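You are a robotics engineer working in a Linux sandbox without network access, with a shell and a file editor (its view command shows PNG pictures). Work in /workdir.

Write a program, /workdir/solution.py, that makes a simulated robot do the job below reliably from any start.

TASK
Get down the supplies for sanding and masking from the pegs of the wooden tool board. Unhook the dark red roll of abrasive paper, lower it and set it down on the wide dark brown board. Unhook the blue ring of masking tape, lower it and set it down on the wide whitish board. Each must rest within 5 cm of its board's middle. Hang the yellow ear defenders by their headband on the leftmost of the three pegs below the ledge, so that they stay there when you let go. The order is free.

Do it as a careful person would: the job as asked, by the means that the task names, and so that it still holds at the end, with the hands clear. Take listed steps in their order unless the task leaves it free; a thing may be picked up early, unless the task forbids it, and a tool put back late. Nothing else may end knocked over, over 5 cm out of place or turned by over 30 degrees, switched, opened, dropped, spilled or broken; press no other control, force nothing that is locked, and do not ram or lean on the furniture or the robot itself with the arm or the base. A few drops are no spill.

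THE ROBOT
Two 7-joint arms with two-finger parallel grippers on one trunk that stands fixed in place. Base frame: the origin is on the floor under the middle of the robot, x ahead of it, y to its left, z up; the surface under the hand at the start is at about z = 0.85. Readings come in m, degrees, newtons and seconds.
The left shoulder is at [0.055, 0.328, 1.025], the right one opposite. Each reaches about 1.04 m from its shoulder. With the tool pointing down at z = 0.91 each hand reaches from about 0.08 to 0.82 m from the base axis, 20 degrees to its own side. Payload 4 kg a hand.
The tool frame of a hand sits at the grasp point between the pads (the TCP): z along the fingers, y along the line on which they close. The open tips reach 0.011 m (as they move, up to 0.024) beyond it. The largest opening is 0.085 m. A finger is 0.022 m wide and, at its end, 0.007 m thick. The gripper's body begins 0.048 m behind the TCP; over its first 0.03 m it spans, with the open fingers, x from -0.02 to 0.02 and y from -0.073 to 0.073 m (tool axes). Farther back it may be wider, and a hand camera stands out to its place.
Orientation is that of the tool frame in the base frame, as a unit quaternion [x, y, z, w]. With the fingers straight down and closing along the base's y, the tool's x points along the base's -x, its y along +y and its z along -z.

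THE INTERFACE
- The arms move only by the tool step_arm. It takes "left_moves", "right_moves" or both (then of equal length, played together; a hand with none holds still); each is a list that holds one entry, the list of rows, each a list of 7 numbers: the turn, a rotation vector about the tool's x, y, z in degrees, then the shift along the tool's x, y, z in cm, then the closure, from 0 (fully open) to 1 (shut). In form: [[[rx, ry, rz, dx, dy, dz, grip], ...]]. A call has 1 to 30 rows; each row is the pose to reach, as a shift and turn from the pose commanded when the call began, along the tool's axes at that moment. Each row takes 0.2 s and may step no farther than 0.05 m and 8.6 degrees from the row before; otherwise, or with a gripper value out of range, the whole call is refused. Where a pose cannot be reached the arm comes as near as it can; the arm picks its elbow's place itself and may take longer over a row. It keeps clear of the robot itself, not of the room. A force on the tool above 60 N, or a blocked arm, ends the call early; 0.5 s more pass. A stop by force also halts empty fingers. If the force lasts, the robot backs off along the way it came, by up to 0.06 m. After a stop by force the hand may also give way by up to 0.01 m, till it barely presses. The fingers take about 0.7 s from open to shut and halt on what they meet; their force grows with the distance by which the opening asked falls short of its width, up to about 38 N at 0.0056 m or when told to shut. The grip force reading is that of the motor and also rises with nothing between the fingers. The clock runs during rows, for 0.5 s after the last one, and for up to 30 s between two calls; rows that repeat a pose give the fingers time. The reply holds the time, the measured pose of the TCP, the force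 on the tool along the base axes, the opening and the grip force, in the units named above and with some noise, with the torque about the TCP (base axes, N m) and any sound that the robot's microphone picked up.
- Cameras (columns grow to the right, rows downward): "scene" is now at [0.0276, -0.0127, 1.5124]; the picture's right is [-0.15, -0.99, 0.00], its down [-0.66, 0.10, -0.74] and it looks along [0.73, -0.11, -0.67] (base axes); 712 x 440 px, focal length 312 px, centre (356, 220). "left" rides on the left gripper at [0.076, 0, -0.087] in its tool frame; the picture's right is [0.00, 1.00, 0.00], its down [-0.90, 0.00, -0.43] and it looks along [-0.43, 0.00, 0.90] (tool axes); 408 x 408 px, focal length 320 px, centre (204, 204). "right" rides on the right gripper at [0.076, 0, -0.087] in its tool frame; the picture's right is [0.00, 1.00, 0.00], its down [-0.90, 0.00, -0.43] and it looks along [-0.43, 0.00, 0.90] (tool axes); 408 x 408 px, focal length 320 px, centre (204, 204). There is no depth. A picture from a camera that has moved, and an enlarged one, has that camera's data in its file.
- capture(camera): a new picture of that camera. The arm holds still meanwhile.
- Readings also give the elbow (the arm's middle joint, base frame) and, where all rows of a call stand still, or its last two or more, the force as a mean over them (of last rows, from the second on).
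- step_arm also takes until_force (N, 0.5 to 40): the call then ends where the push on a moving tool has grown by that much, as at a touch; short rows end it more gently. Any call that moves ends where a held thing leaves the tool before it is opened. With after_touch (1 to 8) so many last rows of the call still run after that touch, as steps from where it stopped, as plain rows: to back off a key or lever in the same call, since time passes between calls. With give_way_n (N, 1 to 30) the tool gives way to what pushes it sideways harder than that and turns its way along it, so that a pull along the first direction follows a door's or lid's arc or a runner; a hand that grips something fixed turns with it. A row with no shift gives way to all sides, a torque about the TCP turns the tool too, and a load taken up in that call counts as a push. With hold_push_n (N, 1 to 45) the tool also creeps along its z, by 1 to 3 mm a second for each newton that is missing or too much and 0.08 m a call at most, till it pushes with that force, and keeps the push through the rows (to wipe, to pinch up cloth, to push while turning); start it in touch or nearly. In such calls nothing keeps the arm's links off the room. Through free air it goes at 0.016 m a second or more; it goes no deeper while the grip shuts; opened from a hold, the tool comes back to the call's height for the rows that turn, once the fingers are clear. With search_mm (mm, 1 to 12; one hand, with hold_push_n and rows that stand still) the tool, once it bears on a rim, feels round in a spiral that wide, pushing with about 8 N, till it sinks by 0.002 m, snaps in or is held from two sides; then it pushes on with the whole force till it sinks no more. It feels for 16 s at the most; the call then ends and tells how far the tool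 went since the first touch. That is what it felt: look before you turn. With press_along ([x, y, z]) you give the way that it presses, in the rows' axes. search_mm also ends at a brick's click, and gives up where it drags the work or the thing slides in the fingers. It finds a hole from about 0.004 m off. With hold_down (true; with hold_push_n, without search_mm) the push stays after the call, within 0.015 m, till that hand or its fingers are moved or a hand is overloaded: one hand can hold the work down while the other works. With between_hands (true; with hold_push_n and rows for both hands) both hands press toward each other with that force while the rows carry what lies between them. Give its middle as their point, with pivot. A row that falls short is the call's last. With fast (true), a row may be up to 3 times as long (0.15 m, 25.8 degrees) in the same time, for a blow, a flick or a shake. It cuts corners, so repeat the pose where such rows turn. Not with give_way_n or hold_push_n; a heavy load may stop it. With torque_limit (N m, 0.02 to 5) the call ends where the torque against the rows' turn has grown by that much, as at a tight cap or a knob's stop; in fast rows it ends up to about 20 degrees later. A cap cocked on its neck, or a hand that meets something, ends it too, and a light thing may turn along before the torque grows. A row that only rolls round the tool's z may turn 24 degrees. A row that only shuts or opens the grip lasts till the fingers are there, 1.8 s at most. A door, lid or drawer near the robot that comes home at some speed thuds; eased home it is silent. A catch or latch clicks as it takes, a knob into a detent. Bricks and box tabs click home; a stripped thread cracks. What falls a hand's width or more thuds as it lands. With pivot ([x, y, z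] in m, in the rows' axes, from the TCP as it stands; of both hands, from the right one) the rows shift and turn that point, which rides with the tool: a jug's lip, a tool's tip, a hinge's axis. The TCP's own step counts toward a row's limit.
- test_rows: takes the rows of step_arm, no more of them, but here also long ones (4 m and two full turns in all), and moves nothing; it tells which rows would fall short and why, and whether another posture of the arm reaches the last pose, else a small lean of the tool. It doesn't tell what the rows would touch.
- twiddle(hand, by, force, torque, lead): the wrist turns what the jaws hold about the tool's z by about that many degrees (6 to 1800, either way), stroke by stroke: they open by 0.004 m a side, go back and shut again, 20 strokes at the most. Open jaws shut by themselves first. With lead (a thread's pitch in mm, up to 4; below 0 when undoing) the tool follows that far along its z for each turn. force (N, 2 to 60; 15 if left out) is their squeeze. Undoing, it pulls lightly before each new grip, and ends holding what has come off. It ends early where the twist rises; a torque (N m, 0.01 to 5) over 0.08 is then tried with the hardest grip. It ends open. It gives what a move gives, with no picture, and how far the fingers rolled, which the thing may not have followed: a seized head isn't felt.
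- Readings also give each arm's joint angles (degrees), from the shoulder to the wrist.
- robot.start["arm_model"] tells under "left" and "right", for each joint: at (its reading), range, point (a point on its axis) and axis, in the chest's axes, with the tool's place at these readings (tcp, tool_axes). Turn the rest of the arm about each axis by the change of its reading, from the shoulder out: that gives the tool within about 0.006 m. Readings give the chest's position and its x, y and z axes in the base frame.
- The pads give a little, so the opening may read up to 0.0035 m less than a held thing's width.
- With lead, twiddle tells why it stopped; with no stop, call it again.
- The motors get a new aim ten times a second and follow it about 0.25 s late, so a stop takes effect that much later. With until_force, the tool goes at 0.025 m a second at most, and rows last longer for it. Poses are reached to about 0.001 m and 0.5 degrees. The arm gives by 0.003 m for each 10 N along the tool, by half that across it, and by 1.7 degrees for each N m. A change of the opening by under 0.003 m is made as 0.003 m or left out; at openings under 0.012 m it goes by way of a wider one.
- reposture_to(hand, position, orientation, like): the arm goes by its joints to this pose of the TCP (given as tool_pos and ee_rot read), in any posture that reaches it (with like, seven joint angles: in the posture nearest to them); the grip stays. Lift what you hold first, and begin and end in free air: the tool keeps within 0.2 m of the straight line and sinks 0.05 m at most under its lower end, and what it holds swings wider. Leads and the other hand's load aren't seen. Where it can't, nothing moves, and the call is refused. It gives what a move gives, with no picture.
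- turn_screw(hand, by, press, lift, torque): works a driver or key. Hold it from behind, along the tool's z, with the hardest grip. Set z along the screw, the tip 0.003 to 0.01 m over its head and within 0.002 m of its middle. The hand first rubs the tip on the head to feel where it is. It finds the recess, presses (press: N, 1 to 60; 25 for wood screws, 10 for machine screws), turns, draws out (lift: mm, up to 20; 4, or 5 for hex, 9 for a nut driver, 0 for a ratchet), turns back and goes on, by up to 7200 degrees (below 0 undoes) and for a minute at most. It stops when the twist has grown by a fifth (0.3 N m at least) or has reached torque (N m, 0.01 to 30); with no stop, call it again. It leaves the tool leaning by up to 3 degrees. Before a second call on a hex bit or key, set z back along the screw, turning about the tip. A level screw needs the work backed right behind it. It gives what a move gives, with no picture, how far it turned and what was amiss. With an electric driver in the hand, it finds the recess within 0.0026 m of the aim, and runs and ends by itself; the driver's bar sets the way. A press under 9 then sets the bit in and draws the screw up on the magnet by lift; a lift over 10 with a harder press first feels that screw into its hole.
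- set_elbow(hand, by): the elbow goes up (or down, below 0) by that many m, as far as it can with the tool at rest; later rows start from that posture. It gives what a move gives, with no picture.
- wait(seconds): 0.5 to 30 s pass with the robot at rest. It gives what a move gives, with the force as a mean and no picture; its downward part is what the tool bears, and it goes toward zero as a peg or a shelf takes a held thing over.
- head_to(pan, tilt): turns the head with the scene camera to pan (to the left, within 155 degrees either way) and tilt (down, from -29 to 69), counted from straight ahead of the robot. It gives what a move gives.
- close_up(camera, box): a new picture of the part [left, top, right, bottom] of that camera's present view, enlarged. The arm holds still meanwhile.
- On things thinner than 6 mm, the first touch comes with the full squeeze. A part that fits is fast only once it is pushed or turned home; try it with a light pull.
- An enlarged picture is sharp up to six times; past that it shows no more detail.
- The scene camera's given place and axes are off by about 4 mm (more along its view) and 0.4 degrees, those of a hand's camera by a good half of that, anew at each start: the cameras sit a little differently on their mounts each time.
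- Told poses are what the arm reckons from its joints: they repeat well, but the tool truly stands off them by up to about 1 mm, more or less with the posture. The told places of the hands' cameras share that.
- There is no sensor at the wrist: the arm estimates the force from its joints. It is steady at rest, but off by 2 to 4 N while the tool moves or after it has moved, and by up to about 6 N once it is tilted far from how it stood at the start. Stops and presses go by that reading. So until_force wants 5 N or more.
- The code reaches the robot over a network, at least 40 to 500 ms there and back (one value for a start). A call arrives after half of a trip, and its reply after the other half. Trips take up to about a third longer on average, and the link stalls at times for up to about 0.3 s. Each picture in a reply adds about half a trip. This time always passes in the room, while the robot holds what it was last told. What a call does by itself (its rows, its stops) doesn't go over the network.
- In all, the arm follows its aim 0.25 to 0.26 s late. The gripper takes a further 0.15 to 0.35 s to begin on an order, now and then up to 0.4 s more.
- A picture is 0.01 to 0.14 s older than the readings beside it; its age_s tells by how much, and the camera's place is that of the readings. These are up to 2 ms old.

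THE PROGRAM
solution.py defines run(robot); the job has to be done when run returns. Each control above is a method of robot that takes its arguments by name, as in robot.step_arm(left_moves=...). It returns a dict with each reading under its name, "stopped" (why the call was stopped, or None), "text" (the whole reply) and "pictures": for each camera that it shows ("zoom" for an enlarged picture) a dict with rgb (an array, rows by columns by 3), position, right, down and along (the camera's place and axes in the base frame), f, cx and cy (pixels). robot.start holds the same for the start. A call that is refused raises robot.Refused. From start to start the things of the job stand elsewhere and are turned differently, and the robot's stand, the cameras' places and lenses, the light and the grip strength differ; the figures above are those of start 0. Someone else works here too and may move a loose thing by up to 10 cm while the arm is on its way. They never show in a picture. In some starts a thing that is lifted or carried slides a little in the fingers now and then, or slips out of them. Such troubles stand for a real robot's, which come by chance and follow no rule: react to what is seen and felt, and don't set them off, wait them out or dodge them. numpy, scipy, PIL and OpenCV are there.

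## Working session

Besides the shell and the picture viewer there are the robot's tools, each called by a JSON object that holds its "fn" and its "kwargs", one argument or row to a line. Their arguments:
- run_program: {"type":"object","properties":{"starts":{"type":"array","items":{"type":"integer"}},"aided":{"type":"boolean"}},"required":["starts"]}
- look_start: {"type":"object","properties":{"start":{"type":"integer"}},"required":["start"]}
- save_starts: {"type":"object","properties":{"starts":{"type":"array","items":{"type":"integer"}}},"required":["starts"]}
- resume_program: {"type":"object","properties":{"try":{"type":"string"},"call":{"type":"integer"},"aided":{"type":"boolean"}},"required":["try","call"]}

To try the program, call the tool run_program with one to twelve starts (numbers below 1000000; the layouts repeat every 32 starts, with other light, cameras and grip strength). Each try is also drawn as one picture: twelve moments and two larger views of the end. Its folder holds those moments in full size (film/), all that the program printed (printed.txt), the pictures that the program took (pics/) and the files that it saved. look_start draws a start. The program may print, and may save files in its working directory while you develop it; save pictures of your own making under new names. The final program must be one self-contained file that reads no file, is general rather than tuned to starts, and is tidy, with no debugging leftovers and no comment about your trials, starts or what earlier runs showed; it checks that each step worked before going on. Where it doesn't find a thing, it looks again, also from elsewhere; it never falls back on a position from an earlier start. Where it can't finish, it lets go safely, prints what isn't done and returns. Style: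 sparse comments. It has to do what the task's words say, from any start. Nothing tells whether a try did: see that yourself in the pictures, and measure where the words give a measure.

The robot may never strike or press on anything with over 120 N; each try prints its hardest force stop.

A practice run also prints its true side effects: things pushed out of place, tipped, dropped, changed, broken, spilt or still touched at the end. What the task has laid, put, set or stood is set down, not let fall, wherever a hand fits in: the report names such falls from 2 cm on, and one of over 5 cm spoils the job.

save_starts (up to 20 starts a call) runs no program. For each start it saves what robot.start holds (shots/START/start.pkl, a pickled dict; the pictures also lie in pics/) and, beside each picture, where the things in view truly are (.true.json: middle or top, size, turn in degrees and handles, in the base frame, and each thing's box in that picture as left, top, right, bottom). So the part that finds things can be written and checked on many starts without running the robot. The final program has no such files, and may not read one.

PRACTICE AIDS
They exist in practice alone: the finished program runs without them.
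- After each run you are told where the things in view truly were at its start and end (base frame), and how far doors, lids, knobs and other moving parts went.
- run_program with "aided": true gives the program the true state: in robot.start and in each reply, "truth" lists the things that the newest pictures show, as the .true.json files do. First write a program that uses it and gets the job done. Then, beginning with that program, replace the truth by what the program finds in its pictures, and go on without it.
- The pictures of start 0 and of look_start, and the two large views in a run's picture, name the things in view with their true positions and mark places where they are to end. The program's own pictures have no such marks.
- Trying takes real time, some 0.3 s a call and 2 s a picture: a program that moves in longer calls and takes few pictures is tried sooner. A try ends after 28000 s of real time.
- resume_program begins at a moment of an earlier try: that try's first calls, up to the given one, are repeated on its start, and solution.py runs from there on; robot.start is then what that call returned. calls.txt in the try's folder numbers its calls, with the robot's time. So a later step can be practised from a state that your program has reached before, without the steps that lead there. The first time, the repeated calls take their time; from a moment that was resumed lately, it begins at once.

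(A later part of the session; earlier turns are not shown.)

```bash
cd /workdir && sed -n 900,1401p solution.py
```

```text
    def check_load(self, hand, reply):
        if self.load[hand] is not None and (self.width(hand) < 0.0015 or 'left the' in (reply['stopped'] or '')):
            self.load[hand] = None
            raise Trouble('it slipped out of the fingers')

    def park(self, hand):
        p = self.arms[hand].shoulder * [0, 1.35, 0] + [0.27, 0, BENCH + 0.33]
        if np.linalg.norm(self.pose(hand)[0] - p) > 0.02:
            self.go(hand, p, frame(-Z, -Y))

    def look(self, camera, box=None):
        """A new view, with the robot's own parts marked as hiding what lies behind them."""
        if box is None:
            picture = self.call('capture', camera=camera)['pictures'][camera]
        else:
            picture = self.call('close_up', camera=camera, box=box)['pictures']['zoom']
        view = View(picture, self.casts[camera])
        view.camera = camera
        if camera in HANDS:
            p, R = self.pose(camera)
            parts = [p + block @ R.T for block in finger_blocks(self.width(camera))]
        else:
            parts = [part for hand in HANDS for part in self.arm_blocks(hand)]
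        for part in parts:
            part = part[view.depth(part) > 0.005]
            if len(part) > 3:
                view.paint(view.hidden, part)
        return view

    def arm_blocks(self, hand):
        (centres,), radii = self.balls(hand, self.joints(hand), load=False)
        ball = np.array([unit(d) for d in product((-1, 0, 1), repeat=3) if any(d)])
        points = centres[:, None] + ball * radii[:, None, None] * 1.15
        return [np.vstack([points[i], points[i + 1 if i < 8 else 14]]) for i in range(len(points))]

    def zoom(self, view, point, radius):
        """The scene camera's enlarged view of a place, or None where that is outside its picture."""
        middle, half = view.project(point), max(radius * view.f / view.depth(point), 37)
        size = np.array(view.shape[::-1])
        if (middle < 0).any() or (middle > size).any():
            return None
        box = np.clip([middle - half, middle + half], 0, size)
        return self.look('scene', np.round(box).astype(int).ravel().tolist())


# ---------------------------------------------------------------- the job

class Job(Body):
    """Each step looks first, moves only what is out of place, and tells whether it moved anything."""

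    def __init__(self, robot):
        super().__init__(robot)
        self.head = self.home = tuple(robot.start['head pan, tilt'])
        self.overview = None
        self.held = None
        self.cargo = None
        self.upset = False
        self.laid = set()
        self.first_seen = None
        self.troubles = Counter()
        self.failed_grasps = []

    # ---- looking

    def views(self):
        """The usual view of the bench first, then other head poses, then the hand cameras."""
        for hand in HANDS:
            self.park(hand)
        for pan, tilt in ((0, 0), (28, 0), (-28, 0), (0, 22)):
            head = self.home[0] + pan, min(self.home[1] + tilt, 68)
            if head != self.head:
                self.call('head_to', pan=head[0], tilt=head[1])
                self.head, self.overview = head, None
            if head != self.home:
                yield self.look('scene')
                continue
            self.overview = self.overview or self.look('scene')
            yield self.overview
        if self.peg is None:
            return
        for hand, sides in (('left', (0.1, -0.2)), ('right', (-0.45, -0.75))):
            for side, (ahead, slope) in product(sides, ((-0.5, 0), (-0.28, 0.8))):
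                try:
                    self.go(hand, self.peg + [ahead, side, -0.05], frame(slope * X - Z, -Y))
                except Trouble:
                    continue
                yield self.look(hand)
            self.park(hand)

    def search(self, name, find):
        for view in self.views():
            found = find(view)
            if found is not None:
                return found
        raise Trouble(f'the {name} cannot be found')

    def spot_ring(self, ring, view):
        if view.camera in HANDS:
            finds = [find_ring(ring, view)]
        else:
            finds = []
            for _, centre, _ in ring_candidates(ring, view)[:3]:
                zoom = self.zoom(view, centre, 2 * ring.outer)
                finds.append(zoom and find_ring(ring, zoom, centre))
                if finds[-1] and finds[-1][1] > 0.85:
                    break
        return max(filter(None, finds), key=lambda find: find[1], default=[None])[0]

    def locate_pegs(self):
        """The leftmost peg, from the rings that hang on two of the three and from the bare one."""
        tips = []
        for ring in (TAPE, ROLL):
            try:
                centre = self.search(ring.name, lambda view: self.spot_ring(ring, view))[0]
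            except Trouble:
                continue
            if centre[2] > BENCH + 0.2:
                tips.append(centre + Z * (ring.inner - PEG_RADIUS))
        if not tips:
            raise Trouble('the pegs cannot be found')
        right, left = (pick(tips, key=lambda tip: tip[1]) for pick in (min, max))
        self.peg = np.array([min(tip[0] for tip in tips), *left[1:]])
        step, view = Y * (left[1] - right[1]), next(self.views())
        if len(tips) == 2 and not self.bare_peg(view, right - step) and self.bare_peg(view, left + step):
            self.peg = self.peg + step

    def bare_peg(self, view, near):
        zoom = self.zoom(view, near, 0.08)
        return zoom is not None and find_peg([zoom], near, (0.01, 0.03, 0.03))[1] > 0.1

    def measure_peg(self, hand):
        self.grip(hand, 0.085)
        views = []
        for side in np.array([0.055, -0.055]) * np.sign(self.pose(hand)[0][1] - self.peg[1]):
            self.reach(hand, self.peg + [-0.12, side, -0.02], frame(X, -Y))
            views.append(self.look(hand))
        tip, clarity = find_peg(views, self.peg - X * 0.02, (0.04, 0.02, 0.02))
        self.slide(hand, self.pose(hand)[0] - X * 0.05)
        if clarity < 0.06:
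            raise Trouble('the leftmost peg is not seen bare')
        self.peg = tip

    # ---- taking hold and letting go

    def make_room(self, hand):
        self.overview = None
        self.park(HANDS[1 - HANDS.index(hand)])

    def choose(self, options, hands, view, own):
        """The easiest of the (cost, pose, grasp, gap, goal poses) options, as a plan for one hand."""
        crowd = view.clutter * (1 - cv2.dilate(own, np.ones((9, 9))))
        best = np.inf, None
        for (cost, pose, grasp, gap, goals), hand in product(options, hands):
            p, R = placed(pose, grasp)
            arm = self.arms[hand]
            cost += 0.7 * arm.effort(p, R) + 0.3 * (arm.effort(p - R[:, 2] * 0.16, R) + arm.effort(p + Z * 0.07, R))
            cost += 6 * sum(apart((p, R), failed) < 0.03 for failed in self.failed_grasps)
            if cost >= best[0]:
                continue
            cost += min(min(arm.effort(*placed(goal, grasp)) for goal in goals), 12)
            if p[2] < BENCH + 0.2:
                balls = p + HAND_BALLS[2:, :3] @ R.T
                room = np.minimum(balls[:, 2] - BENCH, self.peg[0] + 0.07 - balls[:, 0]) - HAND_BALLS[2:, 3]
                fingers = np.array(list(product((-0.012, 0, 0.012), np.linspace(-1, 1, 7) * (gap / 2 + 0.022), [0.02])))
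                cost += 200 * max(0.01 - room.min(), 0) + 3 * view.sample(crowd, p + fingers @ R.T)[0].mean()
            if cost < best[0]:
                best = cost, Plan(hand, pose, grasp, gap)
        if best[1] is None:
            raise Trouble('it is out of reach')
        return best[1]

    def take(self, plan, replan, track):
        """Close in on a thing in stages, looking again at each, and shut the fingers on it."""
        hand, guess, stage, stages, views = plan.hand, plan.pose, 0, (0.15, 0.08, 0.04), []
        self.make_room(hand)
        for _ in range(12):
            p, R = placed(plan.pose, plan.grasp)
            self.reach(hand, p - R[:, 2] * stages[stage], R)
            views = views[-3:] + [self.look(hand)]
            pose = track(views, guess)
            guess = pose or guess
            if pose is not None and apart(pose, plan.pose) < 0.022:
                plan, stage = plan._replace(pose=pose), stage + 1
                if stage == len(stages):
                    break
                if stage == 1:
                    self.grip(hand, plan.gap + 0.02)
            elif stage:
                stage = 0  # a close view is too narrow to tell where a thing has gone
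            elif pose is None:
                raise Trouble('it is no longer where it was')
            else:
                plan = replan(pose, [hand], views[-1])
        else:
            raise Trouble('it does not keep still')
        p, R = placed(plan.pose, plan.grasp)
        self.slide(hand, p - R[:, 2] * 0.036, R)
        self.failed_grasps.append((p, R))
        if self.feel(hand, p, R, 7, 0.006) > 0.006:
            raise Trouble('something is in the way of the fingers')
        if not max(plan.gap - 0.015, 0.002) < self.grip(hand, 0) < plan.gap + 0.014:
            self.grip(hand, plan.gap + 0.02)
            raise Trouble('the fingers did not get a proper hold')
        self.failed_grasps.pop()
        self.held = placed(inverse(self.pose(hand)), plan.pose)
        return plan

    def carry(self, hand, cargo):
        self.cargo = cargo
        self.load[hand] = np.column_stack([self.held[0] + cargo.balls[:, :3] @ self.held[1].T, cargo.balls[:, 3]])

    def see_held(self, hand):
        view = self.look(hand)
        self.held = self.cargo.refit(view, self.pose(hand), self.held)
        self.carry(hand, self.cargo)
        return view

    def lift(self, hand):
        """Raise a thing clear of its neighbours and draw it in from the bench's edge or from the wall."""
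        p, R = self.pose(hand)
        inward = X * np.clip(0.5 - p[0], -0.08, 0.08)
        if self.play(hand, [(p + Z * 0.13 * s + inward * max(2 * s - 1, 0), R) for s in np.linspace(0, 1, 13)[1:]]):
            raise Trouble('it cannot be lifted')

    def tool_for(self, pose, shift=0):
        return placed((pose[0] + shift, pose[1]), inverse(self.held))

    def let_go(self, hand, way, wider):
        self.load[hand] = None
        self.laid.add(self.cargo.name)
        self.grip(hand, self.width(hand) + wider)
        self.slide(hand, self.pose(hand)[0] + way * 0.06, step=0.008)

    def draw_back(self, hand):
        """Get clear of the pegs or of the things on the bench."""
        p, R = self.pose(hand)
        if self.peg is not None and p[2] > BENCH + 0.25 and p[0] > self.peg[0] - 0.12:
            self.slide(hand, np.array([self.peg[0] - 0.14, *p[1:]]), step=0.01)
        elif p[2] < BENCH + 0.12:
            self.slide(hand, p - R[:, 2] * 0.04, step=0.008)
            self.slide(hand, self.pose(hand)[0] + Z * (BENCH + 0.13 - p[2]), step=0.012)

    def put_aside(self, hand):
        """Set what the hand holds down on a place that is known to be free for it."""
        def cost(pose):
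            p, R = self.tool_for(pose, Z * 0.13)
            return self.arms[hand].effort(p, R) + Rot.from_matrix(self.pose(hand)[1].T @ R).magnitude()

        self.see_held(hand)
        pose = min(self.cargo.resting, key=cost)
        self.reach(hand, *self.tool_for(pose, Z * 0.13))
        self.see_held(hand)
        self.slide(hand, *self.tool_for(pose, Z * 0.07))
        self.feel(hand, *self.tool_for(pose, -Z * 0.025), 6, 0.035)
        self.let_go(hand, -self.pose(hand)[1][:, 2], 0.034)

    def recover(self):
        """After a trouble, get both hands clear, empty and open."""
        if not self.upset:
            return
        self.overview = None
        for hand in HANDS:
            self.draw_back(hand)
            if self.load[hand] is not None:
                self.put_aside(hand)
                self.draw_back(hand)
            if self.width(hand) < 0.08:
                self.grip(hand, 0.085)
        self.upset = False
        self.call('wait', seconds=2)

    # ---- rings

    def ring_options(self, ring, pose, place):
        centre, axes = pose
        above = place[0] + Z * 0.12
        goals = [ring_flat(ring, above, side * place[1]) for side in (1, -1)]
        if centre[2] > BENCH + 0.2:
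            for side, roll in ((-1, 0), (1, 180)):
                yield (0, (centre, frame(axes[:, 2], side * Y)), *ring_grasp(ring, 0, roll), goals)
            return
        goals += [ring_flat(ring, above, side * np.cross(Z, place[1])) for side in (1, -1)]
        for face, way, lean, roll in product((0, 180), range(0, 360, 30), (0, 18, -18, 35, -35), (0, 180)):
            turned = centre, axes @ turn(Y, face) @ turn(Z, way)
            grasp, gap = ring_grasp(ring, lean, roll)
            down = angle(placed(turned, grasp)[1][:, 2], -Z)
            if down < 62:
                yield (lean / 22) ** 2 + (down / 60) ** 2, turned, grasp, gap, goals

    def lay_ring(self, hand, ring, place):
        """Bring the ring over its board, which is watched on the way down, and set it there."""
        def moved(seen):
            return seen is None or np.linalg.norm(seen[0] - place[0]) > 0.025

        heights, stage, way = (0.13, 0.07), 0, None
        for _ in range(8):
            if way is None:
                ways = [(turn(Z, a) @ place[1], a) for a in (0, 180, 90, 270, 45, 135, 225, 315)]
                way = min(ways, key=lambda w: 1.5 * abs(np.sin(np.radians(w[1]))) + self.arms[hand].effort(
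                    *self.tool_for(ring_flat(ring, place[0], w[0]), Z * heights[0])))[0]
            self.reach(hand, *self.tool_for(ring_flat(ring, place[0], way), Z * heights[stage]))
            view = self.see_held(hand)
            seen = find_board(ring.board, [view], place)
            if moved(seen):
                seen = find_board(ring.board, [view, self.look('scene')], place)
            if seen is None:
                raise Trouble(f'the {ring.board.name} is no longer where it was')
            elsewhere, place = moved(seen), seen
            if elsewhere:
                self.draw_back(hand)
                stage, way = 0, None
            elif stage == 0:
                stage = 1
            else:
                goal = ring_flat(ring, place[0], way)
                self.slide(hand, *self.tool_for(goal, Z * 0.025))
                if 0.002 < self.feel(hand, *self.tool_for(goal, -Z * 0.013), 6, 0.024) < 0.028:
                    self.let_go(hand, -self.pose(hand)[1][:, 2], 0.018)
                    return place
                self.draw_back(hand)
                stage, way = 0, None
        raise Trouble(f'it cannot be set down on the {ring.board.name}')

    def ring_in_place(self, ring, place):
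        """Look from close above whether the ring lies flat in the middle of its board."""
        def cost(option):
            hand, p, R = option
            return self.arms[hand].effort(p, R) + 8 * apart(self.pose(hand), (p, R))

        facing = [frame(slope * X - Z, turn(Z, a) @ place[1]) for a in range(0, 360, 90) for slope in (0, 0.35)]
        hand, p, R = min(((h, place[0] - R[:, 2] * 0.17, R) for h in HANDS for R in facing), key=cost)
        self.make_room(hand)
        self.reach(hand, p, R)
        self.grip(hand, 0.085)
        view = self.look(hand)
        found = find_ring(ring, view, place[0])
        place = find_board(ring.board, [view], place) or find_board(ring.board, [view, self.look('scene')], place)
        return bool(place and found and ring_on(ring, found[0], place, 0.03))

    def bring_down(self, ring):
        place = self.search(ring.board.name, lambda view: find_board(ring.board, [view]))
        pose, view = self.search(ring.name, lambda view: (seen := self.spot_ring(ring, view)) and (seen, view))
        if ring.name in self.laid and (ring_on(ring, pose, place, 0.025) or self.ring_in_place(ring, place)):
            return False
        self.laid.discard(ring.name)

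        def replan(pose, hands, view):
            return self.choose(self.ring_options(ring, pose, place), hands, view, view.mask(ring.colour))

        hand, (centre, _), _, _ = self.take(replan(pose, HANDS, view), replan, partial(track_ring, ring))
        resting = [ring_flat(ring, place[0], turn(Z, a) @ place[1]) for a in range(0, 360, 45)]
        self.carry(hand, Cargo(ring.name, np.array([[0, 0, 0, ring.outer]]), resting, partial(fit_held_ring, ring)))
        if centre[2] > BENCH + 0.2:
            p = self.pose(hand)[0]
            if abs(centre[1] - self.peg[1]) < 0.06:
                self.peg = centre + Z * (ring.inner - PEG_RADIUS)
            self.slide(hand, p + Z * 0.009, step=0.004)
            if self.feel(hand, p + [-0.075, 0, 0.016], None, 12, 0.01) > 0.01:
                raise Trouble('it does not come off its peg')
            self.slide(hand, p + [-0.14, 0, 0.01])
        else:
            self.lift(hand)
        place = self.lay_ring(hand, ring, place)
        if not self.ring_in_place(ring, place):
            raise Trouble(f'it does not lie in the middle of the {ring.board.name}')
        return True

    # ---- ear defenders

    def places_for(self, pose):
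        """Where they can be put back: as they lay, or flat in their first place if they stood on one cup."""
        if side_of(pose):
            return [swung(tipped(self.first_seen), yaw) for yaw in range(0, 360, 30)]
        return [swung(pose, yaw) for yaw in (0, 15, -15)]

    def band_options(self, pose):
        if side_of(pose):
            turned = pose[0], pose[1] @ turn(Y, 90 - 90 * side_of(pose))
            for lean, roll in product((0, 25, -25), (0, 180)):
                yield abs(lean) / 15, turned, edge_grasp(lean, roll), 2 * BAND_HALF_WIDTH, self.places_for(pose)
            return
        for face, degrees, lean in product((0, 180), (40, -40, 55, -55), (0, 20, -20)):
            turned, grasp = (pose[0], pose[1] @ turn(Y, face)), band_grasp(degrees, lean)
            down = angle(placed(turned, grasp)[1][:, 2], -Z)
            sagged = placed(hanging(self.peg), placed(band_grasp(degrees, lean - 6), inverse(grasp)))
            if down < 80:
                yield (abs(degrees) - 40) / 15 + abs(lean) / 2 + (down / 60) ** 2, turned, grasp, 0.01, [sagged]

    def aim_band(self, hand):
        """See how they sit in the fingers now, and find a pose on the peg that keeps the hand under the ledge."""
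        self.see_held(hand)
        options = []
        for pitch, yaw in product(range(0, 15, 2), range(-24, 25, 6)):
            goal, depth = hanging_askew(self.peg, pitch, yaw)
            p, R = self.tool_for(goal, Z * 0.022)
            beyond = np.maximum(self.peg + LEDGE_EDGE - p - HAND_BALLS[:, :3] @ R.T, 0)
            gap = (np.hypot(beyond[:, 0], beyond[:, 2]) - HAND_BALLS[:, 3]).min()
            if gap > 0.004 and depth > 0.016 and (effort := self.arms[hand].effort(p, R)) < 9:
                cost = effort + (pitch / 6) ** 2 + (yaw / 12) ** 2 - 300 * depth - 150 * min(gap, 0.015)
                options.append((cost, goal, depth))
        if not options:
            raise Trouble('they have turned too far in the fingers')
        return min(options, key=lambda option: option[0])[1:]

    def hook(self, hand):
        """Pass the headband over the peg, lower it until the peg bears it, and let go."""
        goal, depth = self.aim_band(hand)
        side = Y * np.sign(self.tool_for(goal)[0][1] - self.peg[1])
        out, up = hanging(self.peg)[1][:, 2], unit(Z + side / 2)  # the slant keeps the fingers' links off the peg
        for _ in range(3):
            for back in (0.173, 0.079):
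                self.reach(hand, *self.tool_for(goal, up * 0.022 + out * back))
                goal, depth = self.aim_band(hand)
            self.slide(hand, *self.tool_for(goal, up * 0.022 + out * 0.064))
            if self.feel(hand, *self.tool_for(goal, up * 0.022 - out * 0.002), 8, 0.006) < depth - 0.012:
                top = self.pose(hand)[0] + out * 0.002
                self.slide(hand, top)
                if 0.002 < self.feel(hand, top - up * 0.037, None, 5, 0.019) < 0.026:
                    self.let_go(hand, out, 0.032)
                    if self.grip(hand, 0) < 0.003:
                        return
                    self.carry(hand, self.cargo)  # the band has come back on a finger
                    continue
                self.slide(hand, top, step=0.008)
            self.slide(hand, self.pose(hand)[0] + out * 0.074, step=0.008)
        raise Trouble('the headband does not find the peg')

    def seen_on_peg(self, hand):
        self.make_room(hand)
        self.reach(hand, self.peg + [-0.16, 0, -0.06], frame(X, -Y))
        self.grip(hand, 0.085)
        return on_peg(self.look(hand), self.peg)

    def hang_up(self):
        view = next(self.views())
        zoom = self.zoom(view, hanging(self.peg)[0] - Z * 0.04, 0.16)
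        if zoom is not None and zoom.mask('yellow').mean() > 0.01:
            nearest = min(HANDS, key=lambda hand: self.arms[hand].effort(self.peg - X * 0.16, frame(X, -Y)))
            if on_peg(zoom, self.peg) or self.seen_on_peg(nearest):
                return False
        pose, view = self.search('ear defenders', lambda view: (seen := find_defenders(view)) and (seen, view))

        def replan(pose, hands, view):
            return self.choose(self.band_options(pose), hands, view, np.minimum(draw_defenders(view, *pose), 1))

        self.first_seen = self.first_seen or pose
        plan = replan(pose, HANDS, view)
        hand = plan.hand
        self.make_room(hand)
        self.measure_peg(hand)
        pose = self.take(plan, replan, track_defenders).pose
        self.carry(hand, Cargo('ear defenders', DEFENDER_BALLS, self.places_for(pose), fit_held_band))
        self.lift(hand)
        if side_of(pose):
            raise Trouble('they stood on one cup and have to be laid flat first')
        self.hook(hand)
        if not self.seen_on_peg(hand):
            raise Trouble('they did not stay on the peg')
        return True

    # ---- the whole

    def attempt(self, name, step):
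        """Try a step until it works or has failed too often. Tells whether it is done and whether anything moved."""
        before = self.troubles[name]
        while self.troubles[name] < 7:
            try:
                self.recover()
                if self.peg is None:
                    self.locate_pegs()
                return True, step() or self.troubles[name] > before
            except (Trouble, ValueError, self.robot.Refused) as trouble:
                print(f'{name}: {trouble}')
                self.troubles[name] += 1
                self.upset = True
        return False, self.troubles[name] > before

    def finish(self):
        for _ in range(3):
            try:
                self.recover()
                for hand in HANDS:
                    self.park(hand)
                return
            except (Trouble, ValueError, self.robot.Refused) as trouble:
                print(f'clearing the hands: {trouble}')
                self.upset = True


def run(robot):
    job = Job(robot)
    steps = {f'{ring.name} onto the {ring.board.name}': partial(job.bring_down, ring) for ring in (TAPE, ROLL)}
    steps['ear defenders onto the leftmost peg'] = job.hang_up
    for _ in range(4):
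        job.overview = None
        results = {name: job.attempt(name, step) for name, step in steps.items()}
        if not any(moved for _, moved in results.values()):
            break
    job.finish()
    undone = [name for name, (done, _) in results.items() if not done]
    print('Not done: ' + '; '.join(undone) if undone else 'All done.')
```

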